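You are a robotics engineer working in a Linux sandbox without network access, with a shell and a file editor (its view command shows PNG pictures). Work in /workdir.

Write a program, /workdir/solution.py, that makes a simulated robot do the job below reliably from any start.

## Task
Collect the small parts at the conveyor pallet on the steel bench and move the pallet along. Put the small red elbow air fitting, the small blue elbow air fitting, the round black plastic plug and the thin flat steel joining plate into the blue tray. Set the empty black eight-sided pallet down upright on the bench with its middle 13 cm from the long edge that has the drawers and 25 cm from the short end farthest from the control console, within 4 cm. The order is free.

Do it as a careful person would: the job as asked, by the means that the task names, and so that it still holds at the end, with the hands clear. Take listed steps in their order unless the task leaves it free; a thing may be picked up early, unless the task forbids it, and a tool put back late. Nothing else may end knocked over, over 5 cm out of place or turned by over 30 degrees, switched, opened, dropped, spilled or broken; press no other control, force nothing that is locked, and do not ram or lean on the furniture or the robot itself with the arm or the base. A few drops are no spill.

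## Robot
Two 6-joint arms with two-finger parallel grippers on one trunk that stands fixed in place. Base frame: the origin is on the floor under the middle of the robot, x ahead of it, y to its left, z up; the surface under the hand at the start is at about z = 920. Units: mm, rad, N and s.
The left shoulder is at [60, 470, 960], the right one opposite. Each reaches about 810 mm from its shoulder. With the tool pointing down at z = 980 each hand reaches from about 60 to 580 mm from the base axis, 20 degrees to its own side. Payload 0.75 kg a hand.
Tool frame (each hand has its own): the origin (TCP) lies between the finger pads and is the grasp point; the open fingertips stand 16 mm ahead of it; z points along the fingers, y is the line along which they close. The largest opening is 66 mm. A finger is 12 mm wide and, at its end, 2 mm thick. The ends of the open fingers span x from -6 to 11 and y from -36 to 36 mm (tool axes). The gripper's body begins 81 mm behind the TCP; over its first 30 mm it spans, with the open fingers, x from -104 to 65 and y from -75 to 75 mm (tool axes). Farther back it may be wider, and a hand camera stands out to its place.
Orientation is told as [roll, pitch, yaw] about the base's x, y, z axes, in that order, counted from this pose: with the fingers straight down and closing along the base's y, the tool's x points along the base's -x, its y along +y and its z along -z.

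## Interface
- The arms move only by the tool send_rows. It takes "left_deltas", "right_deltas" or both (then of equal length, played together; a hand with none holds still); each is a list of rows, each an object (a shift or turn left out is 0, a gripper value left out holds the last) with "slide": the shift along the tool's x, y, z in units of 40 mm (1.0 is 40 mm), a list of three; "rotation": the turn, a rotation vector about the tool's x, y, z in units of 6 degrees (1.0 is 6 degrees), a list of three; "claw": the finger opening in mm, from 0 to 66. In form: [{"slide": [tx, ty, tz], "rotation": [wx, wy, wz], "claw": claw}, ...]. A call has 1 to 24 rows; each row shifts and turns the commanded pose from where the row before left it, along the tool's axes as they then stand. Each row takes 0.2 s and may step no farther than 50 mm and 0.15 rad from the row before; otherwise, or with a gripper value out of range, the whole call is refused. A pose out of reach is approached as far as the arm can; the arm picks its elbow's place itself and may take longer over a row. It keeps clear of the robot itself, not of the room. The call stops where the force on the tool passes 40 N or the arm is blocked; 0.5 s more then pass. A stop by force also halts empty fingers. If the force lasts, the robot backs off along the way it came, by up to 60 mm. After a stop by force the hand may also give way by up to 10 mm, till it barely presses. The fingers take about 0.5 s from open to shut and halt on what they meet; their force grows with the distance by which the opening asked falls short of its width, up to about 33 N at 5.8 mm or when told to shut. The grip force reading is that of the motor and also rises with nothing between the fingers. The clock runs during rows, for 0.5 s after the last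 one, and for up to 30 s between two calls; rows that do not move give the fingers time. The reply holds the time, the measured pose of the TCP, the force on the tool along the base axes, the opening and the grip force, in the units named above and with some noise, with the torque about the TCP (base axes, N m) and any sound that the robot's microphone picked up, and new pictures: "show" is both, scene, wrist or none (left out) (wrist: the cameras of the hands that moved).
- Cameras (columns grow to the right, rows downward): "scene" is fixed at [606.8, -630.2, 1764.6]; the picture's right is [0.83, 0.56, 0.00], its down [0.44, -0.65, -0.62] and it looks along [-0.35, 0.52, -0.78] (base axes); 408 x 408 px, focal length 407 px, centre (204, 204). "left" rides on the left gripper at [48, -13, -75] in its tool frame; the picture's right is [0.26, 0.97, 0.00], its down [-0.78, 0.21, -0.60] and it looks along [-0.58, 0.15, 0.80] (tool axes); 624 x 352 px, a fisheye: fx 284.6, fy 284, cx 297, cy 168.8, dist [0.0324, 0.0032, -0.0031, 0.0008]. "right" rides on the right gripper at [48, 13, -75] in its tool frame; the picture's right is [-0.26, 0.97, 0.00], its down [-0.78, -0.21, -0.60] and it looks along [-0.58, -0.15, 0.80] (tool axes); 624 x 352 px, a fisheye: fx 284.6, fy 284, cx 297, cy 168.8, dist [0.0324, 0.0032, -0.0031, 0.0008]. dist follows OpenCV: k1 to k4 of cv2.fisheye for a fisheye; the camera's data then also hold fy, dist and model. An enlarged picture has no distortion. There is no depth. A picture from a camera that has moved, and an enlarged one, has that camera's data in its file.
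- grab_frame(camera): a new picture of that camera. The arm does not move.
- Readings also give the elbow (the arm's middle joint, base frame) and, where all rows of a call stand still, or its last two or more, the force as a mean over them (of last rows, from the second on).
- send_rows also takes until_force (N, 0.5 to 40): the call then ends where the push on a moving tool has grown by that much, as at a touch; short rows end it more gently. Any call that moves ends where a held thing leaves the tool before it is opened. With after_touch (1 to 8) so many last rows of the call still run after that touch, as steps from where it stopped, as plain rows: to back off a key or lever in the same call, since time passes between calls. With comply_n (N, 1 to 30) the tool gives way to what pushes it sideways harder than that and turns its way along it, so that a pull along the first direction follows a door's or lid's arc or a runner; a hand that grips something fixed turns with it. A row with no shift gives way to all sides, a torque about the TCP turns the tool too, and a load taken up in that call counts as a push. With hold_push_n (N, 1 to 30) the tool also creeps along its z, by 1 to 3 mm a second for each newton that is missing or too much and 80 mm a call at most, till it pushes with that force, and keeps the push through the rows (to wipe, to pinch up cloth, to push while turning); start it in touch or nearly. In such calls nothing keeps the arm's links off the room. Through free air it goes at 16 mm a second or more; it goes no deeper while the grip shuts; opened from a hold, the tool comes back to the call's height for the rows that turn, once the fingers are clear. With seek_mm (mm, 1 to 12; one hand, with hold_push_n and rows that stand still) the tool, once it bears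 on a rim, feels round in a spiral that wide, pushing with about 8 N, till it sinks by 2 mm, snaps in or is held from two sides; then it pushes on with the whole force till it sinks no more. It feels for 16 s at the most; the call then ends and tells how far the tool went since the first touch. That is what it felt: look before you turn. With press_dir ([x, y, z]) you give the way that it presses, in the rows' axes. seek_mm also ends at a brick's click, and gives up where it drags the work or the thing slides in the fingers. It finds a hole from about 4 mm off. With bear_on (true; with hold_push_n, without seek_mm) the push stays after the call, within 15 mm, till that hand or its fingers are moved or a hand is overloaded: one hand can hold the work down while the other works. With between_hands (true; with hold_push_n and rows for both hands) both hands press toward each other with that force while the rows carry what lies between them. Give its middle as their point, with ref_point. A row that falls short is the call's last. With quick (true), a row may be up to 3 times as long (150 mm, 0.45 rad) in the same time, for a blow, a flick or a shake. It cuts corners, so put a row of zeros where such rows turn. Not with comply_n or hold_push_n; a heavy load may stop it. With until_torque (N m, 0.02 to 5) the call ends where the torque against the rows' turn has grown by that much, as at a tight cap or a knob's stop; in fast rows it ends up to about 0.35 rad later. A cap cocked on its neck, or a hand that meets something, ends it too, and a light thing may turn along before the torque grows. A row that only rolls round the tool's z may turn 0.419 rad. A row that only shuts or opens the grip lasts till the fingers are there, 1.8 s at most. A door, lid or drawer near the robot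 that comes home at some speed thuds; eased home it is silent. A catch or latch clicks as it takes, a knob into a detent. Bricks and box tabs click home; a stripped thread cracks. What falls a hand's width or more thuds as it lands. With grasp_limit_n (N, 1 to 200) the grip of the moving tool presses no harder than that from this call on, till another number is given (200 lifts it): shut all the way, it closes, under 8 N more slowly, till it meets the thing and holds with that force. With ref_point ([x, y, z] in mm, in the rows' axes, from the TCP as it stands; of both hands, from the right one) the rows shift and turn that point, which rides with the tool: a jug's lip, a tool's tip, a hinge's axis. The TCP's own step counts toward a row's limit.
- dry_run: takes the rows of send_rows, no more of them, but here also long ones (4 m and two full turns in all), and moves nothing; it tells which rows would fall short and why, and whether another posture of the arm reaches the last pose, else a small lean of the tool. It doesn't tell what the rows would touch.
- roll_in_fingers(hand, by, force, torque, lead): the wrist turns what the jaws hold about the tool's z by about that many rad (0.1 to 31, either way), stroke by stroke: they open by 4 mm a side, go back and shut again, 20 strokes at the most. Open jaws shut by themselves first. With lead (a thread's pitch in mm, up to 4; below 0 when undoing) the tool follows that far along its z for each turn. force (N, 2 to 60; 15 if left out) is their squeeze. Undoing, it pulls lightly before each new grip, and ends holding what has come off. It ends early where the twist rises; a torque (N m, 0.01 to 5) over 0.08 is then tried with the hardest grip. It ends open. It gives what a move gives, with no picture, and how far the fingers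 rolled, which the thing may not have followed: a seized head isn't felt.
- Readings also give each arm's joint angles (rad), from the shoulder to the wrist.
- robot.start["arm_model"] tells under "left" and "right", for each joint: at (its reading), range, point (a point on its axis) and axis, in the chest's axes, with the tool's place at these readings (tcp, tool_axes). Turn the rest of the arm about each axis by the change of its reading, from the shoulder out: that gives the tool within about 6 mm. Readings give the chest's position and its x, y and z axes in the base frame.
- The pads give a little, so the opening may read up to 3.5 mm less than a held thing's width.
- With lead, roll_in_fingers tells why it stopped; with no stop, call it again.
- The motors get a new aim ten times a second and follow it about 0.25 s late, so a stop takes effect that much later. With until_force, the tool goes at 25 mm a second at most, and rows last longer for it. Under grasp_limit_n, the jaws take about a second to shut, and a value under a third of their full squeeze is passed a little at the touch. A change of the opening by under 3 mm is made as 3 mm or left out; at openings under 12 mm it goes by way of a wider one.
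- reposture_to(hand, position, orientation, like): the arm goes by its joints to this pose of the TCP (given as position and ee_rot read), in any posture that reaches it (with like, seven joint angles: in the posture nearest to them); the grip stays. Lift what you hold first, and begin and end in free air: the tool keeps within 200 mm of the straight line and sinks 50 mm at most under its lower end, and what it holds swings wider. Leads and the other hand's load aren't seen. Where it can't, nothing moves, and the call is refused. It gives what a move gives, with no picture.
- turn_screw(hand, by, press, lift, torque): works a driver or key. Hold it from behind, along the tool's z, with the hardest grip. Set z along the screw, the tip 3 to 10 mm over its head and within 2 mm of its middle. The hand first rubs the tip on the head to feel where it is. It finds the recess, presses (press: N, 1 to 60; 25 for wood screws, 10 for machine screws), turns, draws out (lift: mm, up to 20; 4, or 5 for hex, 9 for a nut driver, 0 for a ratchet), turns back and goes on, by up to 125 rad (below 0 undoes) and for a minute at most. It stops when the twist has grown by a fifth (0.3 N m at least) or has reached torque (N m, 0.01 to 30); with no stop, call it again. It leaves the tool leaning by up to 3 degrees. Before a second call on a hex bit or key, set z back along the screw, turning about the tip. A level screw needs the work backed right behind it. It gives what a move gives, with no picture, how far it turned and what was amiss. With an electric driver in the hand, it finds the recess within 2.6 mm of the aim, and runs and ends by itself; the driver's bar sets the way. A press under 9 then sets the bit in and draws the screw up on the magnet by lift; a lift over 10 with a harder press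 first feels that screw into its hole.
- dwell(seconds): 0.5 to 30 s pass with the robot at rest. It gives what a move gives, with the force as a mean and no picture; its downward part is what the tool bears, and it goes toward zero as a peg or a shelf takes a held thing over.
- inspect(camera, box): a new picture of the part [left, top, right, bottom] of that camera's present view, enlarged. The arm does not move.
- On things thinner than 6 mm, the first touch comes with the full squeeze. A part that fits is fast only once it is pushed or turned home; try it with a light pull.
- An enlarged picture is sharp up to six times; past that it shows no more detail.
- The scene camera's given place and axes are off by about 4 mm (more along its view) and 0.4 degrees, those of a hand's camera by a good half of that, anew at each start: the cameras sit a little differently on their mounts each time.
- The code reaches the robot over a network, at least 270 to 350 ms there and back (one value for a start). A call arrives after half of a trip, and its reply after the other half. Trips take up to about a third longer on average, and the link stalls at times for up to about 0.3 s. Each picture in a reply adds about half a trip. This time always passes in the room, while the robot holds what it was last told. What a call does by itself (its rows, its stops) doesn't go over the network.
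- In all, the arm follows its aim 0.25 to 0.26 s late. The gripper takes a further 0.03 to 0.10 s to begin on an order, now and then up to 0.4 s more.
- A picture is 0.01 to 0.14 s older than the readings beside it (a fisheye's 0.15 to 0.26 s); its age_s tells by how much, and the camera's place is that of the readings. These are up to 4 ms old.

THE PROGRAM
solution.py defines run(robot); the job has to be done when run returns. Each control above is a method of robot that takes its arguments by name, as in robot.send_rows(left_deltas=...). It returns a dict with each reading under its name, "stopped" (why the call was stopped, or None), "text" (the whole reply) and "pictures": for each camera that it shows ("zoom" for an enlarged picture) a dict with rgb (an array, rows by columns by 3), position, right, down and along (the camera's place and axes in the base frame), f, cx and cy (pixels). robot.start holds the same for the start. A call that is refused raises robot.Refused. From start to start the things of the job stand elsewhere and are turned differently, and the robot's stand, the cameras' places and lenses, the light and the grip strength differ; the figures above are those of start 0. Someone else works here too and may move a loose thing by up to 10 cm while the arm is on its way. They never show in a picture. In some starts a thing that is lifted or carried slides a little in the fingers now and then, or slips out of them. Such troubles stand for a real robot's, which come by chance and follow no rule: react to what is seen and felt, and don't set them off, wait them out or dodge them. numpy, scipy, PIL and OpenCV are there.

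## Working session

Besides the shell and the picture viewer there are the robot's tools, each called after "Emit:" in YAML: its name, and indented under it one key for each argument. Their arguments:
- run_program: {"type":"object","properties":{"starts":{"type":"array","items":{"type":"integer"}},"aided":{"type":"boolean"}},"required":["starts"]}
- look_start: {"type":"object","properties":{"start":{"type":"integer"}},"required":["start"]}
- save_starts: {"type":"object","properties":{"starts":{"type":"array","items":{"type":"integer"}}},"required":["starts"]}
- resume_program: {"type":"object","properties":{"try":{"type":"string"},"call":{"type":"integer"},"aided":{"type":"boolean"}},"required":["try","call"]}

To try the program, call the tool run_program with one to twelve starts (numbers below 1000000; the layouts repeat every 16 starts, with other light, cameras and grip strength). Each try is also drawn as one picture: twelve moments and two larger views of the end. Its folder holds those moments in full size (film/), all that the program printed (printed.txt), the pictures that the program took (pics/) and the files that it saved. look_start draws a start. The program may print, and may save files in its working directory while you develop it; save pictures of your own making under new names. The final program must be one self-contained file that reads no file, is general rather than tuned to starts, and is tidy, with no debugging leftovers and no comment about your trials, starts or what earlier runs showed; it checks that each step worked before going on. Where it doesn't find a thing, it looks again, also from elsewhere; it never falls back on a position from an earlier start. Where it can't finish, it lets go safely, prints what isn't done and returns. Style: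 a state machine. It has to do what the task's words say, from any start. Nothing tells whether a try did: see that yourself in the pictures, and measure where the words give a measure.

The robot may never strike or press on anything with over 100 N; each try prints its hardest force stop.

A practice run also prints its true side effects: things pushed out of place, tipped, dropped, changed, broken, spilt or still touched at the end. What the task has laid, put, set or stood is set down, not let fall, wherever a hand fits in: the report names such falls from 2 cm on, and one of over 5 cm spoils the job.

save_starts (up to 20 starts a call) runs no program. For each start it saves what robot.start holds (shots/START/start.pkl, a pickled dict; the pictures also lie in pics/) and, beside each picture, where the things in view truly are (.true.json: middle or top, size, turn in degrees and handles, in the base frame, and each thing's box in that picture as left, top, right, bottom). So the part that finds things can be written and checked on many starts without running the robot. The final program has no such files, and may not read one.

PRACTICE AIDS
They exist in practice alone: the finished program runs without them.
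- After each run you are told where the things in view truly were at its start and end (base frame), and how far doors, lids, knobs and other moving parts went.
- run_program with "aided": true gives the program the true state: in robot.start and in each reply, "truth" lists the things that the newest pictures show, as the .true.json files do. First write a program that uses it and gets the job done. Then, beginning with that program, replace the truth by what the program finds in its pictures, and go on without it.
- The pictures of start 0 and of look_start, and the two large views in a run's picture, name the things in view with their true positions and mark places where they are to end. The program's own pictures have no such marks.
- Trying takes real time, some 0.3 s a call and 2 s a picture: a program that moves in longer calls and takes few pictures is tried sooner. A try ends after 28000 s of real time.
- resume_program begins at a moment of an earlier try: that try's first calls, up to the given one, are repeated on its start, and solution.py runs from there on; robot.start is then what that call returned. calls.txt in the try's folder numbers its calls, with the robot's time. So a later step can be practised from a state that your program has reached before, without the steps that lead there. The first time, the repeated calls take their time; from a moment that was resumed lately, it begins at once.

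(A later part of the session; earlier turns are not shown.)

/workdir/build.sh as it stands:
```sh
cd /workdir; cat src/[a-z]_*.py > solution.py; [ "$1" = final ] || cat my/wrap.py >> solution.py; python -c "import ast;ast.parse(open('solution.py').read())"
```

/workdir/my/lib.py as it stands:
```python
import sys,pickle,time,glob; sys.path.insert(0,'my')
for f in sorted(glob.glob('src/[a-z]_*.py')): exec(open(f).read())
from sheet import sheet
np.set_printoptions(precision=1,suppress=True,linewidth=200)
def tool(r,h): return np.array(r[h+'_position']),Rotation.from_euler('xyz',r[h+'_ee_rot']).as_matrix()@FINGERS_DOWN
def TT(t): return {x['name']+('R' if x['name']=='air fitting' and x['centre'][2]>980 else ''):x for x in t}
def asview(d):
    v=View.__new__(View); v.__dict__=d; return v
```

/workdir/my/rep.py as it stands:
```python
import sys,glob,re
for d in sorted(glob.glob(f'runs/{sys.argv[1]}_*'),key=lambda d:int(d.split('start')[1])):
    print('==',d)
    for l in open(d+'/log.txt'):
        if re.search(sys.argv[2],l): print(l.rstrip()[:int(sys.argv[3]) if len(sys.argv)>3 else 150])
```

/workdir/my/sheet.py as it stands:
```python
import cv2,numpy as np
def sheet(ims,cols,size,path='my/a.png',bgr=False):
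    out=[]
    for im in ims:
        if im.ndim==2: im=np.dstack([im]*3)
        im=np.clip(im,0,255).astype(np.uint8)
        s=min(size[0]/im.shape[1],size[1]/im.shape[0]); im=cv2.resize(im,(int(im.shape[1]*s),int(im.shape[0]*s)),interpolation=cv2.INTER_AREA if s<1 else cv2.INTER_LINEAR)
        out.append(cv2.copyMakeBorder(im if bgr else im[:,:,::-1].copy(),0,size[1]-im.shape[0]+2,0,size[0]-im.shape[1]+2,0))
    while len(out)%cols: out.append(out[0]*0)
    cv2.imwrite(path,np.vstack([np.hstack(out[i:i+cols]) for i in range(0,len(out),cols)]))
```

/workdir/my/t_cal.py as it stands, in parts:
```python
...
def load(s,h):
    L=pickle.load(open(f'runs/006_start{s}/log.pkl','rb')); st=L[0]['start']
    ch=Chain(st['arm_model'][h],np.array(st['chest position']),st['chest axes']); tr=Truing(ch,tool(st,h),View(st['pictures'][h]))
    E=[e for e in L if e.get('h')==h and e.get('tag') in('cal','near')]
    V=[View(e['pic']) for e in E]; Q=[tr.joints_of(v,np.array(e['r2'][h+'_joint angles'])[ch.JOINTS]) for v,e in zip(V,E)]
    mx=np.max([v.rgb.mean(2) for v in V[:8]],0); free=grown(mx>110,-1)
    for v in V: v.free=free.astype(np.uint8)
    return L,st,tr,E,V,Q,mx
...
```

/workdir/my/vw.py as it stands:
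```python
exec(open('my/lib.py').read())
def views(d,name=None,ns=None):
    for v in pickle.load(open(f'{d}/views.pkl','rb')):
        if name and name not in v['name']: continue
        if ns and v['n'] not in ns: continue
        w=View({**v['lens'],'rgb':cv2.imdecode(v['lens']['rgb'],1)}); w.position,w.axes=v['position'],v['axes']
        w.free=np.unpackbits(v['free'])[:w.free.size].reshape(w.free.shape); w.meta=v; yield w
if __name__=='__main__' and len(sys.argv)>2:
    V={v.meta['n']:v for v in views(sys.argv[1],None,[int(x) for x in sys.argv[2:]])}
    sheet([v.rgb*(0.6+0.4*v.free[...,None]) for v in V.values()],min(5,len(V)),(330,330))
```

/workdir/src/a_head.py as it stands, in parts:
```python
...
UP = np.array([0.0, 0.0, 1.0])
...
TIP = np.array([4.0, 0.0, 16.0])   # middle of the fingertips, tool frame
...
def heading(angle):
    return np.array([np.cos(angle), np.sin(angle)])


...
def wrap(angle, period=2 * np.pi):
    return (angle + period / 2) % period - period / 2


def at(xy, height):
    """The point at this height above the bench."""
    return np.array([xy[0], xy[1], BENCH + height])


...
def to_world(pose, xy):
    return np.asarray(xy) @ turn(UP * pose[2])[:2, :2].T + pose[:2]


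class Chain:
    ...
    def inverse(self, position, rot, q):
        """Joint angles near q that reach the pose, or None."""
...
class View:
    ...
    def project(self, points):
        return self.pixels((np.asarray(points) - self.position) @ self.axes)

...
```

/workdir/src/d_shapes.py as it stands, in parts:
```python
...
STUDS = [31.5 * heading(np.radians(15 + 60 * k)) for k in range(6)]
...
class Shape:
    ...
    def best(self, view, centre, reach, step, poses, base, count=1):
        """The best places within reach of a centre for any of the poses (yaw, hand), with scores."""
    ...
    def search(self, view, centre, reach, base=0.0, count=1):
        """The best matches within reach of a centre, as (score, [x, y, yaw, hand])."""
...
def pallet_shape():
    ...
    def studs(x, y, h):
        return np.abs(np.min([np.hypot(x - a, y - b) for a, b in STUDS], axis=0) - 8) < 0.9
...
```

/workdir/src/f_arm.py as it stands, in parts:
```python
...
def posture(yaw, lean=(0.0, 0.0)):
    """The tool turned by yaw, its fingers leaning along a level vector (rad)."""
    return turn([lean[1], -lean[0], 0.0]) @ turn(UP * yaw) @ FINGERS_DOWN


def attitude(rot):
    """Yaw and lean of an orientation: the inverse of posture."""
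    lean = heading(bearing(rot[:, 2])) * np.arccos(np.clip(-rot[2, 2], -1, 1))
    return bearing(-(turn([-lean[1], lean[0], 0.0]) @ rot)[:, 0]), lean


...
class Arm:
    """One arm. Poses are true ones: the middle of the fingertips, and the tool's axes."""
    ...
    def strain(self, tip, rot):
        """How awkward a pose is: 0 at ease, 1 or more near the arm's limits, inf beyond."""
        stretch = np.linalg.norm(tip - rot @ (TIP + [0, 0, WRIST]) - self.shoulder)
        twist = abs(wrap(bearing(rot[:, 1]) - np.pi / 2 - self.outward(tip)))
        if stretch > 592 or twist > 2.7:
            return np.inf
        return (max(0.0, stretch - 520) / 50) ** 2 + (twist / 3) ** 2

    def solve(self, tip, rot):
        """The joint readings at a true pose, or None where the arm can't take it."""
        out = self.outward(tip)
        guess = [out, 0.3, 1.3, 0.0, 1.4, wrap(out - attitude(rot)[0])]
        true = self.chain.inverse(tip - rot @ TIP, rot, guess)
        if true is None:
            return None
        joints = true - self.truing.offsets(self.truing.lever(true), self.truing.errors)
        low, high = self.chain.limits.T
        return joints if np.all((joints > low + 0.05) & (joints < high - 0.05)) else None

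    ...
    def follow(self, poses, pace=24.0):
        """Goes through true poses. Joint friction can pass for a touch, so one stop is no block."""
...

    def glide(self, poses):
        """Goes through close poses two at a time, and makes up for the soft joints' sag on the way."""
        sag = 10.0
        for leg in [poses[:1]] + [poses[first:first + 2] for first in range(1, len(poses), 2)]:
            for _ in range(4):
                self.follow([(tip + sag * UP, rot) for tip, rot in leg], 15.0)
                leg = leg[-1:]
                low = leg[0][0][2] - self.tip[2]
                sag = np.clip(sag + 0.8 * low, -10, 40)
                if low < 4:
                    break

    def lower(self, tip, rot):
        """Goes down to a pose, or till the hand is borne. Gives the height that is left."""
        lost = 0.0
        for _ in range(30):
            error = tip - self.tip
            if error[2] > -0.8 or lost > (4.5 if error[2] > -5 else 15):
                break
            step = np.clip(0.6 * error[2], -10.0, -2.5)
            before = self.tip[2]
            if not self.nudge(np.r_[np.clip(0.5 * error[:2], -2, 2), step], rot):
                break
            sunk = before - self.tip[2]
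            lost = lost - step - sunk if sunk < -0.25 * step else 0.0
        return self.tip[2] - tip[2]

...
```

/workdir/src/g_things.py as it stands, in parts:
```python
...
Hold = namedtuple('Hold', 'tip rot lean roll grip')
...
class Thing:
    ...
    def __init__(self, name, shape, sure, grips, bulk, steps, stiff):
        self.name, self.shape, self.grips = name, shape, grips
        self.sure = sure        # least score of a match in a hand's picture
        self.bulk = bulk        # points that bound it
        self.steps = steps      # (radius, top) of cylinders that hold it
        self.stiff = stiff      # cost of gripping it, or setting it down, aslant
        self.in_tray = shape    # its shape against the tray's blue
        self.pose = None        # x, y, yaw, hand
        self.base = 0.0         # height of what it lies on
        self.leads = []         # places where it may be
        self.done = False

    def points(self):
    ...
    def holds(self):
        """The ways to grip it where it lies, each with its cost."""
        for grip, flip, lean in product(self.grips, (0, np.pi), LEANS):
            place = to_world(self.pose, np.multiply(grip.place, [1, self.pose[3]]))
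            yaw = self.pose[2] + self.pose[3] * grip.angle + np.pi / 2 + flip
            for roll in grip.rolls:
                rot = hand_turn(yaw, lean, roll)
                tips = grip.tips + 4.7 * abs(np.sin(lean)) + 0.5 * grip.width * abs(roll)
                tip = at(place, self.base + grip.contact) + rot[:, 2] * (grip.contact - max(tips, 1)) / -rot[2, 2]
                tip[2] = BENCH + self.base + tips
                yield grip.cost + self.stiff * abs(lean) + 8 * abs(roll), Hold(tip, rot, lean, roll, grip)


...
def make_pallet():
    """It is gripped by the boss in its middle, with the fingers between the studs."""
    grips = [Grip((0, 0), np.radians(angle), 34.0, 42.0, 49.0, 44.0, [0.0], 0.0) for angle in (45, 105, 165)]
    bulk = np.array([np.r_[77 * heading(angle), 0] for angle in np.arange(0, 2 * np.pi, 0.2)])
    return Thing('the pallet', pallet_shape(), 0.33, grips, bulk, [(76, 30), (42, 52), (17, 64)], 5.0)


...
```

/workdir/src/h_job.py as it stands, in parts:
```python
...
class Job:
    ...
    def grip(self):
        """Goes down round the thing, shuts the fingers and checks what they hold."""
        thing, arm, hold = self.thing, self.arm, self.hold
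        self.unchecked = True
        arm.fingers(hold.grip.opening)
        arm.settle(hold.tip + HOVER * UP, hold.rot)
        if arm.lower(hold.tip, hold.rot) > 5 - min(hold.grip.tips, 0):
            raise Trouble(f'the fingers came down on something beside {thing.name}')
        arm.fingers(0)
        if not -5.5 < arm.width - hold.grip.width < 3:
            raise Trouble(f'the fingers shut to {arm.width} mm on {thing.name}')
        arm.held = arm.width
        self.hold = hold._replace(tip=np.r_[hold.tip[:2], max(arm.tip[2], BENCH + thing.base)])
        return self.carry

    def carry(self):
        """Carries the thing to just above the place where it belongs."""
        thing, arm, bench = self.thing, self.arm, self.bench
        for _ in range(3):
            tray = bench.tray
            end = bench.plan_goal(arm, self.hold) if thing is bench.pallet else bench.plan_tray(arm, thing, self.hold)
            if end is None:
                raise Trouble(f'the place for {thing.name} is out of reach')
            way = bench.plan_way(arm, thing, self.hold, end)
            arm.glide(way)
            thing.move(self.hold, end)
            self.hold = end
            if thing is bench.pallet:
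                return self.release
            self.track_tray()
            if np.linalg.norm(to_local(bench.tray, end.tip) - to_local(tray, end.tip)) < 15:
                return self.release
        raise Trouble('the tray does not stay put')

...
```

```bash
cd /workdir; python - <<'E'
def sub(p,a,b):
    s=open(p).read(); assert s.count(a)==1,(p,a,s.count(a)); open(p,'w').write(s.replace(a,b))
sub('src/f_arm.py',"guess = [out, 0.3, 1.3, 0.0, 1.4, wrap(out - attitude(rot)[0])]","guess = [-self.side * out, 0.3, 1.3, 0.0, 1.4, self.side * wrap(attitude(rot)[0] - out)]")
E
cat > my/t_ik.py <<'E'
exec(open('my/lib.py').read())
np.set_printoptions(precision=2)
class R: pass
r=R(); r.start=pickle.load(open('shots/2/start.pkl','rb'))
rng=np.random.default_rng(0)
for n in ('left','right'):
    a=Arm(r,n); bad=0; tot=0
    for _ in range(1500):
        out=rng.uniform(-1.4,1.0)*a.side; tip=at(a.shoulder[:2]+rng.uniform(230,650)*heading(out),rng.uniform(0,250))
        rot=posture(out+rng.uniform(-2.6,2.6),rng.uniform(0,.7)*heading(out+rng.uniform(-1,1)))
        if a.strain(tip,rot)<3:
            tot+=1
            if a.solve(tip,rot) is None:
                bad+=1
                if bad<6: print(tip,attitude(rot),a.chain.inverse(tip-rot@TIP,rot,[-a.side*out,.3,1.3,0,1.4,a.side*wrap(attitude(rot)[0]-out)]))
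    print(n,bad,tot)
E
python my/t_ik.py; grep -n -B28 "came down" runs/009_start12/log.txt | head -64 | cut -c1-150
```

```text
[146.12  45.83 965.68] (np.float64(1.0815259198966554), array([ 0.57, -0.27])) [ 1.64  0.1   1.86 -0.69  1.04  3.04]
[421.89 672.24 983.39] (np.float64(-1.9275421666809405), array([ 0.6 , -0.26])) [-0.81  0.02  1.9   0.7   1.08 -3.03]
[ 115.5   205.46 1057.83] (np.float64(1.2006835049369788), array([ 0.53, -0.24])) [ 1.81 -0.47  2.09 -0.58  1.42  3.07]
[195.39 114.69 983.21] (np.float64(2.6243735592449977), array([-0.11, -0.69])) [ 0.95 -0.23  2.21  0.71  0.76 -3.13]
[498.74 546.47 983.28] (np.float64(2.7369550715936732), array([0.46, 0.42])) [ 0.02  0.    1.92 -0.57  0.83  3.06]
left 5 1237
right 0 1232
215-[330 499s] spot the red fitting [439.6 -26.6 308.    1. ] base 0.0 err [1.6 3.4]
216-[332 504s] track_tray [506.2 -88.4 180.4]
217-[332 504s] search -> choose
218-[338 519s] matches the pallet [0.55]
219-[338 519s] spot the pallet [534.2 152.2 169.2   1. ] base 0.0 err [ 5.2 -2.8]
220-[338 519s] search -> aim
221-[338 519s] choose [535. 151. 966.] yaw -0.97 lean 0.45 roll 0.0 w 34.0 strain 0.1
222-[339 524s] settle [ 1.1 -1.   2. ] rot [ 0.9 -0.6 -0.1]
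223-[342 526s] matches the pallet [0.54]
224-[342 526s] spot the pallet [532.8 152.8 169.2   1. ] base 0.0 err [ 3.8 -2.2]
225-[342 526s] aim -> grip
226-[343 530s] fingers 42 -> 41.7 at [535.3 150.2 995.8]
227-[344 531s] nudge    [-1.4  1.1  0. ] -> [534.9 150.7 988.3] f [11.2, -7.3, 6.0]
228-[345 532s] nudge    [-1.1  0.7  4.6] -> [533.5 151.2 985.4] f [16.9, -11.1, 4.0]
229-[346 533s] nudge    [0.  0.3 6.9] -> [533.6 151.5 985.4] f [15.6, -8.2, -0.2]
230-[347 534s] nudge    [-0.1  0.   6.9] -> [533.  152.  987.6] f [0.8, 0.2, -8.9]
231-[348 535s] nudge    [ 0.4 -0.3  5.2] -> [534.2 151.5 994.7] f [13.7, -8.8, 0.1]
232-[348 535s] settle [ 0.7 -0.1 -3.3] rot [ 0.1 -0.2 -0.2]
233-[349 536s] nudge    [ -0.3   0.  -10. ] -> [534.1 152.  990.4] f [21.4, -13.3, 4.7]
234-[350 537s] nudge    [ -0.3  -0.2 -10. ] -> [533.4 152.5 979.3] f [22.2, -13.1, 3.2]
235-[351 538s] nudge    [ 0.1 -0.4 -8. ] -> [533.3 152.  978.2] f [16.0, -9.5, 4.3]
236-[352 540s] nudge    [ 0.1 -0.2 -7.3] -> [533.6 152.2 973.5] f [13.4, -8.2, 4.2]
237-[353 541s] nudge    [-0.  -0.3 -4.5] -> [533.5 154.4 972.6] f [-9.6, 5.9, -4.4]
238-[354 542s] nudge    [ 0.1 -1.4 -3.9] -> [533.2 153.6 972.8] f [-5.3, 4.8, 1.1]
239-[355 543s] nudge    [ 0.2 -1.  -4.1] -> [533.  151.4 972. ] f [-13.2, 8.3, -1.2]
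240-[356 544s] nudge    [ 0.3  0.1 -3.6] -> [533.2 151.3 971.9] f [-16.7, 10.1, -0.5]
241-[357 545s] nudge    [ 0.2  0.2 -3.5] -> [533.2 151.3 971.6] f [-11.2, 8.0, 3.9]
242-[357 545s] lower [-0.4 -0.3  5.6] z 51.6 rot [-0.1 -0.5  0.1] f [-11.2, 8.0, 3.9]
243:[357 545s] grip RAISED Trouble('the fingers came down on something beside the pallet')
244-[358 546s] fingers 42 -> 41.7 at [533.3 151.3 971.7]
245-[360 550s] fingers 66 -> 65.7 at [ 532.4  153.  1038.9]
246-[360 550s] recover -> choose
247-[364 555s] matches the pallet [0.52]
248-[364 555s] spot the pallet [532.8 152.9 169.2   1. ] base 0.0 err [ 3.8 -2.1]
249-[364 555s] search -> aim
250-[364 555s] choose [533.6 151.7 966. ] yaw -0.97 lean 0.45 roll 0.0 w 34.0 strain 0.0
251-[365 559s] settle [0.8 1.3 2.3] rot [ 1.  -0.5 -0.2]
252-[368 562s] matches the pallet [0.51]
253-[368 562s] spot the pallet [532.8 152.9 168.3   1. ] base 0.0 err [ 3.8 -2.1]
254-[368 562s] aim -> grip
255-[369 566s] fingers 42 -> 41.7 at [534.2 153.2 996.9]
256-[370 566s] nudge    [-0.5 -1.2  0. ] -> [533.4 150.8 996.8] f [1.7, -1.4, 4.8]
257-[371 568s] nudge    [0.1 0.8 0. ] -> [533.8 151.7 995.6] f [7.0, -4.5, 6.7]
258-[371 568s] settle [ 0.2 -0.1 -2.5] rot [-0.   0.2  0. ]
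259-[372 569s] nudge    [ -0.1   0.  -10. ] -> [533.5 151.9 985.5] f [5.5, -3.8, 6.2]
260-[373 570s] nudge    [  0.1  -0.1 -10. ] -> [534.1 151.9 978.3] f [3.3, -2.8, 6.9]
261-[374 571s] nudge    [-0.3 -0.1 -7.4] -> [534.4 151.8 972.4] f [2.3, -1.5, 6.4]
262-[375 572s] nudge    [-0.4 -0.  -3.8] -> [536.4 151.8 971.7] f [6.4, -2.1, 9.6]
263-[376 573s] nudge    [-1.4 -0.  -3.4] -> [536.2 152.6 971.4] f [2.1, -1.4, 9.2]
264-[377 574s] nudge    [-1.3 -0.4 -3.2] -> [536.  152.6 971.3] f [14.0, -6.3, 16.8]
265-[378 575s] nudge    [-1.2 -0.4 -3.2] -> [536.1 152.6 971.2] f [4.9, 0.6, 13.3]
266-[379 576s] nudge    [-1.3 -0.4 -3.1] -> [536.1 152.6 971.1] f [6.7, -2.0, 16.8]
267-[379 576s] lower [2.5 0.9 5.1] z 51.1 rot [-0.3 -0.6  0.1] f [6.7, -2.0, 16.8]
268:[379 576s] grip RAISED Trouble('the fingers came down on something beside the pallet')
```

```bash
cd /workdir; python my/vw.py runs/009_start12 338 342 364 368; python my/rep.py 009 '^.{4,14}(lower|choose|RAISED|grip R|glide)' 170 | grep -A3 -E "==|w 34.0" | grep -E "==|w 34|lower|RAIS|glide" | cut -c1-150
```

```text
== runs/009_start2
== runs/009_start3
[116 210s] lower [ 0.6 -0.4  0.4] z -1.1 rot [-0.2  0.1 -0.3] f [2.7, -1.6, 8.4]
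[316 498s] choose [427.9 102.3 964.5] yaw -1.15 lean 0.1 roll 0.0 w 34.0 strain 0.4
[337 526s] lower [1.2 0.8 0.4] z 44.9 rot [-0.  -0.2 -0.1] f [7.8, -7.8, 17.1]
[338 527s] choose [429.5 249.3 964.6] yaw -1.13 lean 0.1 roll 0.0 w 34.0 strain 0.0
[347 538s] glide [ 2.6 -2.8  2.9] w 33.0 z [59, 44, 49, 59, 58, 59, 61, 60, 61]
[352 544s] lower [-0.3  0.3  4.2] z 46.7 rot [-0.4 -0.4  0.1] f [2.3, -2.3, -7.6]
== runs/009_start4
== runs/009_start5
== runs/009_start7
== runs/009_start9
[127 229s] lower [-0.1  1.   0.2] z -1.3 rot [ 0.3 -0.2  0.1] f [1.3, 0.4, 8.7]
[367 564s] choose [407.7 185.7 964. ] yaw -0.61 lean 0.0 roll 0.0 w 34.0 strain 0.0
[380 583s] lower [ 0.5 -0.3  2.6] z 46.6 rot [-0.4 -0.6  0.1] f [7.0, -6.0, 19.3]
[381 584s] choose [382.1 298.1 965.7] yaw -0.61 lean 0.0 roll 0.0 w 34.0 strain 0.0
[389 594s] glide [-0.5 -3.8  0.5] w 33.0 z [63, 51, 53, 57, 66, 62, 61, 60]
[394 599s] lower [0.1 0.2 3. ] z 46.7 rot [-0.3 -0.3 -0.1] f [8.8, -4.8, -1.3]
== runs/009_start10
[122 218s] lower [ 0.9  0.  -0.1] z -1.6 rot [-0.1  0.1  0.1] f [2.2, 0.7, 5.6]
[322 495s] choose [423.2 227.2 964. ] yaw -0.60 lean 0.0 roll 0.0 w 34.0 strain 0.0
[338 517s] lower [-0.3  0.   1.9] z 45.9 rot [-0.2 -0.2 -0.1] f [-0.4, 0.6, 3.8]
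[339 518s] choose [377.  300.8 965.7] yaw -0.60 lean 0.0 roll 0.0 w 34.0 strain 0.0
[346 526s] glide [ 1.5 -2.6  1. ] w 33.0 z [62, 52, 53, 58, 65, 63, 60]
[351 532s] lower [0.5 0.5 4.5] z 48.2 rot [-0.2 -0.5  0.1] f [4.9, -3.2, -4.0]
== runs/009_start11
== runs/009_start12
[116 210s] lower [ 0.   0.9 -0.6] z -2.1 rot [-0.1  0.1 -0.1] f [6.0, 3.4, 8.7]
[338 519s] choose [535. 151. 966.] yaw -0.97 lean 0.45 roll 0.0 w 34.0 strain 0.1
[357 545s] lower [-0.4 -0.3  5.6] z 51.6 rot [-0.1 -0.5  0.1] f [-11.2, 8.0, 3.9]
[357 545s] grip RAISED Trouble('the fingers came down on something beside the pallet')
[364 555s] choose [533.6 151.7 966. ] yaw -0.97 lean 0.45 roll 0.0 w 34.0 strain 0.0
[379 576s] lower [2.5 0.9 5.1] z 51.1 rot [-0.3 -0.6  0.1] f [6.7, -2.0, 16.8]
[379 576s] grip RAISED Trouble('the fingers came down on something beside the pallet')
[386 585s] choose [533.5 151.5 966. ] yaw -0.97 lean 0.45 roll 0.0 w 34.0 strain 0.0
[405 611s] lower [0.7 0.3 2.9] z 48.9 rot [ 0.  -0.6 -0.2] f [4.4, -0.9, 18.7]
[406 613s] choose [483.8 296.5 967.2] yaw -0.97 lean 0.45 roll 0.0 w 34.0 strain 0.0
[416 625s] glide [1.9 0.1 1.7] w 33.0 z [52, 58, 47, 51, 58, 69, 65, 64, 63, 62]
[422 631s] lower [-0.8  0.8  3.9] z 49.2 rot [-0.2 -0.5  0.1] f [5.5, -0.6, -5.2]
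== runs/009_start13
== runs/009_start14
[125 224s] lower [-0.1 -0.8 -1.7] z -3.2 rot [-0.1  0.   0.1] f [4.0, 5.6, 12.9]
[346 540s] choose [519.2 202.6 964.9] yaw -0.88 lean 0.2 roll 0.0 w 34.0 strain 0.2
[366 567s] lower [ 0.   0.5 -0.2] z 44.7 rot [ 0.2  0.2 -0. ] f [-17.4, 9.8, -3.9]
[367 568s] choose [438.8 339.7 964.6] yaw -0.88 lean 0.2 roll 0.0 w 34.0 strain 0.0
[376 580s] glide [ 0.9 -2.5  2.5] w 32.9 z [58, 44, 49, 55, 63, 62, 61, 61, 61]
[383 587s] lower [-0.4  0.2  4.5] z 47.1 rot [-0.1 -0.7  0. ] f [-1.5, -0.5, -1.0]
== runs/009_start15
[124 230s] lower [-0.1  0.3 -0.4] z -1.9 rot [-0.  -0.1  0.3] f [-3.5, -0.9, 9.0]
[366 578s] choose [535.8 240.2 964.9] yaw -0.66 lean 0.2 roll 0.0 w 34.0 strain 0.1
[383 604s] lower [0.2 0.9 7.8] z 52.7 rot [-0.2 -0.6 -0.1] f [-2.3, 1.6, 5.7]
[383 604s] grip RAISED Trouble('the fingers came down on something beside the pallet')
[390 612s] choose [535.9 240.3 964.9] yaw -0.66 lean 0.2 roll 0.0 w 34.0 strain 0.1
[403 632s] lower [ 0.8 -0.1  7.7] z 52.6 rot [-0.4 -0.9 -0.3] f [-12.0, 6.8, 8.1]
[403 632s] grip RAISED Trouble('the fingers came down on something beside the pallet')
[410 641s] choose [535.5 239.8 964.9] yaw -0.66 lean 0.2 roll 0.0 w 34.0 strain 0.1
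[422 660s] lower [1.7 0.8 7.7] z 52.6 rot [-0.4 -1.  -0.1] f [2.5, -1.4, 14.4]
[422 660s] grip RAISED Trouble('the fingers came down on something beside the pallet')
[428 667s] choose [535.5 240.2 964.9] yaw -0.66 lean 0.2 roll 0.0 w 34.0 strain 0.1
[448 695s] lower [ 1.1 -0.2  1.3] z 46.2 rot [-0.1 -0.3 -0.1] f [1.3, -1.1, 9.1]
[449 697s] choose [437.5 347.5 965.7] yaw -0.65 lean 0.2 roll 0.0 w 34.0 strain 0.0
[458 709s] glide [2.9 0.9 1.4] w 33.0 z [57, 45, 51, 56, 66, 64, 63, 63, 61]
[465 716s] lower [-0.8  0.4  3.1] z 46.8 rot [-0.2 -0.5  0. ] f [-0.6, 1.2, -1.2]
```

View /workdir/my/a.png

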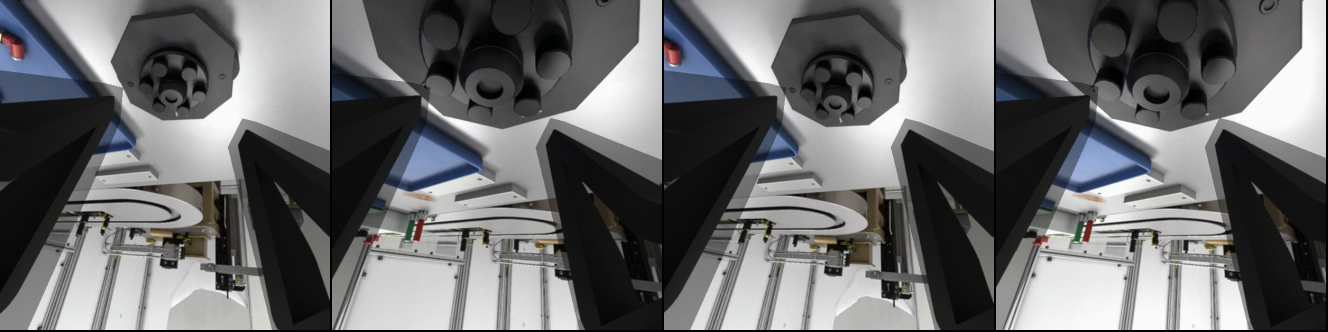

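```bash
cd /workdir; cat > my/t_ov.py <<'E'
exec(open('my/vw.py').read().split("if __name__")[0])
ims=[]
for d,n,pose in (('009_start12',368,(532.8,152.9,168.3)),('009_start15',0,None),('009_start9',0,None)):
    V=[v for v in views('runs/'+d,'pallet') if v.meta['reach']==40]
    v=V[0] if not n else [x for x in V if x.meta['n']==n][0]
    sh=pallet_shape(); sc,p=sh.search(v,v.meta['centre'],40)[0]
    q=[next(sh.best(v,p,4,0.5,[p[2:]],h))[0] for h in sh.lifts]; lift=sh.lifts[int(np.argmax(q))]
    print(d,v.meta['n'],sc,p,lift,v.position-at(p,0))
    im=np.clip(255*(v.rgb/255)**0.6,0,255).astype(np.uint8).copy()
    def circ(c,r,h,col):
        P=[at(to_world(p,np.add(c,r*heading(a))),h+lift) for a in np.arange(0,6.3,0.25)]
        for x in v.project(np.array(P)): cv2.circle(im,tuple(int(round(k)) for k in x),1,col,-1)
    for s in STUDS: circ(s,8,52,(255,0,0))
    circ((0,0),17,60,(0,255,0)); circ((0,0),13,64,(255,255,0))
    c=v.project(at(p,50)).astype(int); x0,y0=max(c[0]-260,0),max(c[1]-260,0)
    ims.append(im[y0:y0+460,x0:x0+520])
sheet(ims,3,(520,460))
E
python my/t_ov.py; cat shots/12/pics/*left*.true.json | python -c "
import json,sys
d=json.load(sys.stdin)
for t in (d if isinstance(d,list) else d.get('things',d)):
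    if 'pallet' in str(t): print(t)"
```

```text
009_start12 368 0.51261365 [532.8 152.9   2.9   1. ] -1 [-51.9  57.2 139.3]
009_start15 371 0.52083844 [535.3 241.3   1.2   1. ] -1 [-54.1  26.8 153.1]
009_start9 371 0.51226896 [406.3 186.8   1.2   1. ] -3 [-41.5  15.  172.1]
{'name': 'conveyor pallet', 'centre': [529.0, 155.0, 952.0], 'size': [138.0, 153.0, 64.0], 'yaw': -11.0, 'tilt': 0, 'foot_top_z': [920.0, 984.0]}
```

View /workdir/my/a.png

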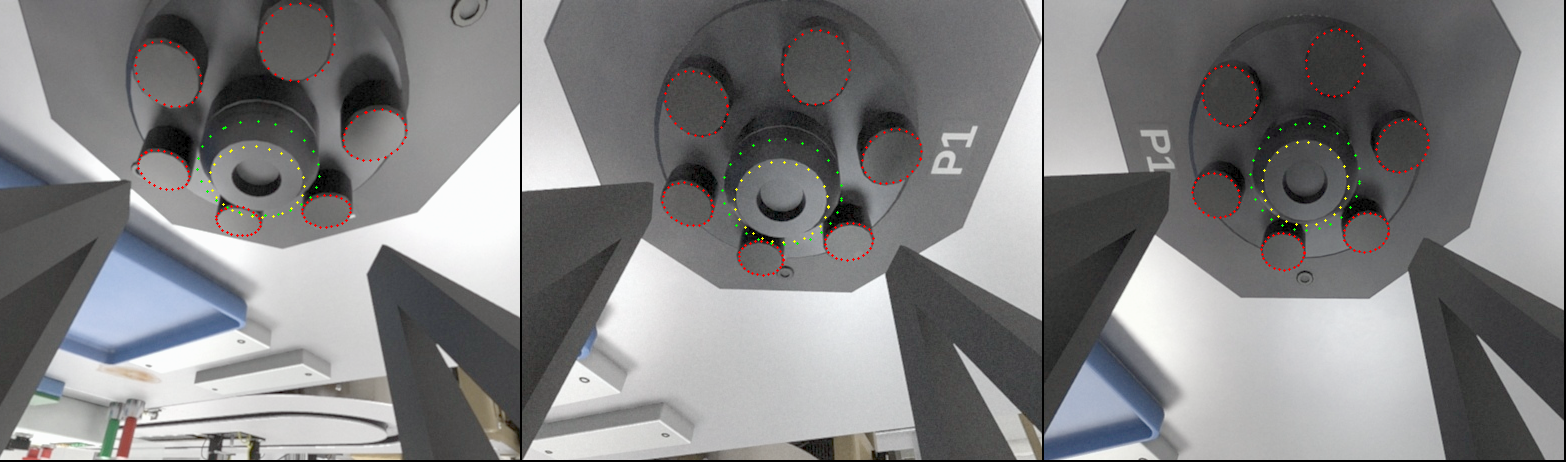

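```bash
cd /workdir; grep -n -B26 -A42 "came down" runs/009_start14/log.txt | cut -c1-130 | cut -d- -f2-; grep -A12 "slipped" runs/009_start9/log.txt | cut -c1-140 | tail -13
```

```text
[254 388s] track_tray [477.3 -71.6  88.4]
[254 388s] search -> choose
[259 401s] matches the pallet [0.55]
[259 401s] matches the red fitting [0.82]
[259 401s] spot the red fitting [513.4 204.9 296.    1. ] base 64 err [ 3.4 -6.1]
[259 401s] search -> aim
[259 401s] choose [521.7 208.4 989.2] yaw 0.45 lean 0.6 roll 0.0 w 26.0 strain 0.1
[261 413s] nudge    [0.7 2.4 0. ] -> [ 521.9  207.4 1021.7] f [-0.5, -0.5, 2.7]
[261 413s] settle [ 0.2 -1.1  0.6] rot [ 0.4  0.1 -0.1]
[263 415s] matches the pallet [0.46]
[263 415s] matches the red fitting [0.86]
[263 415s] spot the red fitting [511.7 201.7 294.    1. ] base 64 err [ 1.7 -9.3]
[263 415s] aim -> grip
[264 421s] fingers 44 -> 44.0 at [ 522.2  208.7 1019.1]
[265 422s] nudge    [-1.7 -3.1  0. ] -> [ 522.2  206.7 1014.5] f [8.3, -7.4, 5.1]
[266 424s] nudge    [-1.6 -1.4  0. ] -> [ 520.6  205.6 1005.9] f [13.6, -12.2, 4.8]
[267 425s] nudge    [-0.4 -0.5  9. ] -> [ 520.   204.5 1007.9] f [7.4, -5.2, -3.7]
[268 426s] nudge    [0.1 0.4 7.4] -> [ 519.7  204.9 1013.8] f [3.2, -1.5, -6.9]
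[268 426s] settle [-0.4 -0.  -7.4] rot [ 0.5  0.3 -0.3]
[269 427s] nudge    [  0.2   0.  -10. ] -> [ 519.7  204.1 1008.2] f [17.5, -14.3, 3.4]
[270 428s] nudge    [  0.2   0.4 -10. ] -> [519.1 203.6 998.6] f [7.5, -7.3, -2.2]
[271 429s] nudge    [ 0.5  0.7 -5.7] -> [518.7 203.9 997.5] f [13.0, -10.9, 3.4]
[272 430s] nudge    [ 0.7  0.5 -5. ] -> [520.5 206.  996.3] f [9.9, -8.6, 4.9]
[273 431s] nudge    [-0.2 -0.5 -4.3] -> [520.5 206.  995.8] f [7.3, -6.0, 6.2]
[274 432s] nudge    [-0.2 -0.6 -4. ] -> [519.6 205.5 994.9] f [1.6, -1.4, 3.1]
[274 432s] lower [-0.5  0.6  5.8] z 74.9 rot [-0.1 -0.5 -0.1] f [1.6, -1.4, 3.1]
174:[274 432s] grip RAISED Trouble('the fingers came down on something beside the red fitting')
[275 434s] fingers 44 -> 44.0 at [519.5 205.5 994.6]
[277 437s] fingers 66 -> 65.9 at [ 519.8  204.3 1041. ]
[277 437s] recover -> choose
[282 445s] matches the pallet [0.54]
[282 445s] matches the red fitting [0.82]
[282 445s] spot the red fitting [513.4 204.8 296.    1. ] base 64 err [ 3.4 -6.2]
[282 445s] search -> aim
[282 445s] choose [521.7 208.3 989.2] yaw 0.45 lean 0.6 roll 0.0 w 26.0 strain 0.1
[284 457s] nudge    [1.7 1.1 0. ] -> [ 521.3  209.  1018.7] f [-10.2, 7.0, -0.9]
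[284 457s] settle [-0.4  0.7 -2.5] rot [ 0.5  0.2 -0. ]
[286 458s] matches the pallet [0.44]
[286 458s] matches the red fitting [0.86]
[286 458s] spot the red fitting [511.7 201.6 294.    1. ] base 64 err [ 1.7 -9.4]
[286 458s] aim -> grip
[287 465s] fingers 44 -> 44.0 at [ 522.2  208.6 1018. ]
[288 466s] nudge    [-1.7 -3.   0. ] -> [ 522.2  206.2 1015.7] f [2.0, -1.6, 3.8]
[289 467s] nudge    [-1.7 -1.1  0. ] -> [ 521.5  205.6 1010.4] f [10.3, -8.3, 4.0]
[290 468s] nudge    [-1.1 -0.6  5.4] -> [ 521.   204.3 1009. ] f [12.3, -10.2, 2.9]
[291 469s] nudge    [-0.7  0.4  6.5] -> [ 519.8  204.4 1009.1] f [3.6, -2.4, -7.0]
[292 470s] nudge    [0.3 0.3 6.4] -> [ 520.   204.  1015.6] f [3.6, -2.1, -6.0]
[293 471s] nudge    [0.1 0.7 0. ] -> [ 520.1  203.7 1019.5] f [14.1, -12.7, 3.5]
[294 472s] nudge    [0.  0.9 0. ] -> [ 520.   203.7 1019.7] f [14.3, -12.1, 2.6]
[295 474s] nudge    [0.1 0.9 0. ] -> [ 519.4  203.7 1019.8] f [16.6, -15.7, 4.9]
[295 474s] settle [-0.7 -1.1 -1.3] rot [-0.3 -0.2 -0.3]
[296 475s] nudge    [  0.4   0.6 -10. ] -> [ 518.9  204.8 1016.5] f [12.2, -11.0, 4.4]
[297 476s] nudge    [  0.6   0.  -10. ] -> [ 518.5  205.1 1007.9] f [10.2, -10.1, 4.1]
[298 477s] nudge    [  0.8  -0.1 -10. ] -> [ 519.2  204.9 1002.7] f [7.1, -7.7, 5.1]
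[299 478s] nudge    [ 0.5 -0.  -8.1] -> [ 519.6  205.6 1000.5] f [0.3, 0.1, 4.3]
[300 479s] nudge    [ 0.3 -0.4 -6.8] -> [520.1 206.2 995.1] f [-0.2, -1.6, 5.3]
[301 480s] nudge    [ 0.  -0.7 -3.6] -> [520.  205.7 991.8] f [0.5, -1.0, 6.0]
[302 481s] nudge    [ 0.  -0.4 -2.5] -> [520.1 205.7 987.8] f [-5.7, 4.6, 0.2]
[302 481s] lower [-0.1  0.8 -1.3] z 67.8 rot [ 0.   0.1 -0.1] f [-5.7, 4.6, 0.2]
[303 483s] fingers 0 -> 25.9 at [520.2 206.  986.5]
[303 483s] grip -> carry
[303 483s] choose [465.   27.8 925.8] yaw -0.83 lean 0.6 roll 0.0 w 26.0 strain 0.0
[303 483s] plan_way [82, 82, 82, 82, 77, 70, 58, 48, 48, 40, 40, 40, 36, 32]
[317 502s] glide [ 0.4  2.2 -0.8] w 25.9 z [83, 84, 82, 83, 82, 72, 59, 45, 44, 43, 42, 40, 37, 31]
[319 503s] track_tray [488.  -79.3  88.1]
[319 503s] carry -> release
[319 503s] settle [0.1 2.2 0. ] rot [ 1.3 -0.2 -0.1]
[320 505s] nudge    [ -0.   -1.1 -10. ] -> [464.3  27.1 943. ] f [0.1, -3.3, 6.0]
[321 506s] nudge    [  0.4   0.4 -10. ] -> [464.4  26.8 932.7] f [1.1, -2.6, 5.9]
[184 301s] carry RAISED Trouble('it slipped out of the fingers')
[185 302s] fingers 40 -> 40.1 at [ 392.  -278.2  951.1]
[187 305s] fingers 66 -> 66.0 at [ 392.5 -278.7 1035.1]
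[187 305s] recover -> choose
[191 309s] matches the joining plate [0.83]
[191 309s] spot the joining plate [ 390.6 -278.8  129.     1. ] base 0.0 err [-0.4  4.2]
[191 309s] search -> aim
[191 309s] choose [ 390.6 -278.8  917. ] yaw 0.68 lean 0.0 roll 0.0 w 22.0 strain 0.0
[192 312s] settle [-0.2  0.   8.2] rot [ 0.4 -0.9 -0.3]
[195 314s] matches the joining plate [0.85]
[195 314s] spot the joining plate [ 389.5 -280.4  129.     1. ] base 0.0 err [-1.5  2.6]
[195 314s] aim -> grip
[196 317s] fingers 40 -> 40.1 at [ 390.6 -278.8  955. ]
```

```bash
cd /workdir; cat > my/sub.py <<'E'
def sub(p,a,b):
    s=open(p).read(); assert s.count(a)==1,(p,a,s.count(a)); open(p,'w').write(s.replace(a,b))
F,G,H='src/f_arm.py','src/g_things.py','src/h_job.py'
E
python - <<'E'
exec(open('my/sub.py').read())
sub(F,'''    def glide(self, poses):
        """Goes through close poses two at a time, and makes up for the soft joints' sag on the way."""
        sag = 10.0
        for leg in [poses[:1]] + [poses[first:first + 2] for first in range(1, len(poses), 2)]:
            for _ in range(4):
                self.follow([(tip + sag * UP, rot) for tip, rot in leg], 15.0)
                leg = leg[-1:]
                low = leg[0][0][2] - self.tip[2]
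                sag = np.clip(sag + 0.8 * low, -10, 40)
                if low < 4:
                    break
''','''    def hoist(self, poses, sag):
        """Goes through poses, aiming higher by the joints' sag. Gives the sag as it turned out."""
        for _ in range(4):
            self.follow([(tip + sag * UP, rot) for tip, rot in poses], 15.0)
            poses = poses[-1:]
            low = poses[0][0][2] - self.tip[2]
            sag = np.clip(sag + 0.8 * low, -10, 45)
            if low < 4:
                break
        return sag

    def glide(self, poses, sag):
        """Lifts a load to the first pose and carries it through the others, two at a time."""
        sag = max(sag, self.hoist(poses[:1], 10.0))
        for first in range(1, len(poses), 2):
            sag = self.hoist(poses[first:first + 2], sag)
''')
sub(F,"lost > (4.5 if error[2] > -5 else 15)","lost > (4.5 if error[2] > -5 else 17)")
sub(F,"if sunk < -0.25 * step else","if sunk < -0.2 * step else")
sub(H,"arm.glide(way)","arm.glide(way, 25.0 if thing is bench.pallet else 8.0)")
sub(G,"34.0, 42.0, 49.0, 44.0, [0.0], 0.0)","34.0, 37.0, 49.5, 45.0, [0.0], 0.0)")
sub(G,'''"""It is gripped by the boss in its middle, with the fingers between the studs."""''','''"""It is gripped by its boss, whose coned top leads the barely open fingers in between the studs."""''')
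sub(G,"        self.done = False\n","        self.missed = []        # turns of the hand with which a grip has failed\n        self.done = False\n")
sub(G,'''                yield grip.cost + self.stiff * abs(lean) + 8 * abs(roll), Hold(tip, rot, lean, roll, grip)
''','''                misses = sum(np.sum(rot * missed) > 2.85 for missed in self.missed)
                cost = grip.cost + self.stiff * abs(lean) + 8 * abs(roll) + 0.8 * misses
                yield cost, Hold(tip, rot, lean, roll, grip)
''')
sub(H,"        self.unchecked = True\n","        self.unchecked = True\n        thing.missed.append(hold.rot)\n")
sub(H,"        arm.held = arm.width\n","        arm.held = arm.width\n        thing.missed.pop()\n")
E
sh build.sh; cat my/t_plan.py | head -40
```

```text
exec(open('my/lib.py').read())
import json,types
N={'the plastic plug':'plastic plug','the joining plate':'joining plate','the blue fitting':'air fitting','the red fitting':'air fittingR','the pallet':'conveyor pallet'}
def truth(s):
    T={}
    for g in sorted(glob.glob(f'shots/{s}/**/*.true.json',recursive=True)):
        j=json.load(open(g)); T.update(TT(j if isinstance(j,list) else j.get('things',j)))
    return T
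if __name__=='__main__':
  B=Bench()
  for s in range(16):
    T=truth(s); rb=types.SimpleNamespace(start=pickle.load(open(f'shots/{s}/start.pkl','rb'))); A=[Arm(rb,'left'),Arm(rb,'right')]
    B.tray=np.r_[T['hub tray']['centre'][:2],np.radians(T['hub tray']['yaw'])]; B.goal=np.array(T['bench front strip']['top'][:2])+[5,750.] if 'bench front strip' in T else np.array([480.,300])
    for th in B.things:
        t=T[N[th.name]]; th.pose=np.r_[t['centre'][:2],np.radians(t['yaw']),1]; th.base=64. if 'red' in th.name else 0.
    o=f'{s:2d}'; t0=time.time()
    for th in B.things:
        arm=A[0] if th.pose[1]>0 else A[1]; h=B.plan_grip(arm,th)
        if h is None: o+=' NOGRIP |'; continue
        e=B.plan_goal(arm,h) if th is B.pallet else B.plan_tray(arm,th,h)
        if e is None: o+=' NOPLACE |'; continue
        w=B.plan_way(arm,th,h,e); ok=all(arm.solve(*p) is not None for p in w); th.move(h,e)
        o+=f" g{th.grips.index(h.grip)} l{h.lean:.1f}>{e.lean:.1f} r{h.roll:.1f} s{arm.strain(h.tip+32*UP,h.rot):.1f}>{arm.strain(e.tip+32*UP,e.rot):.1f} z{max(p[0][2] for p in w)-920:.0f} d{tray_depth(B.tray,th.pose):.0f}{'' if ok else ' BADWAY'}|"
    print(o,'%.0fs'%(time.time()-t0))
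```

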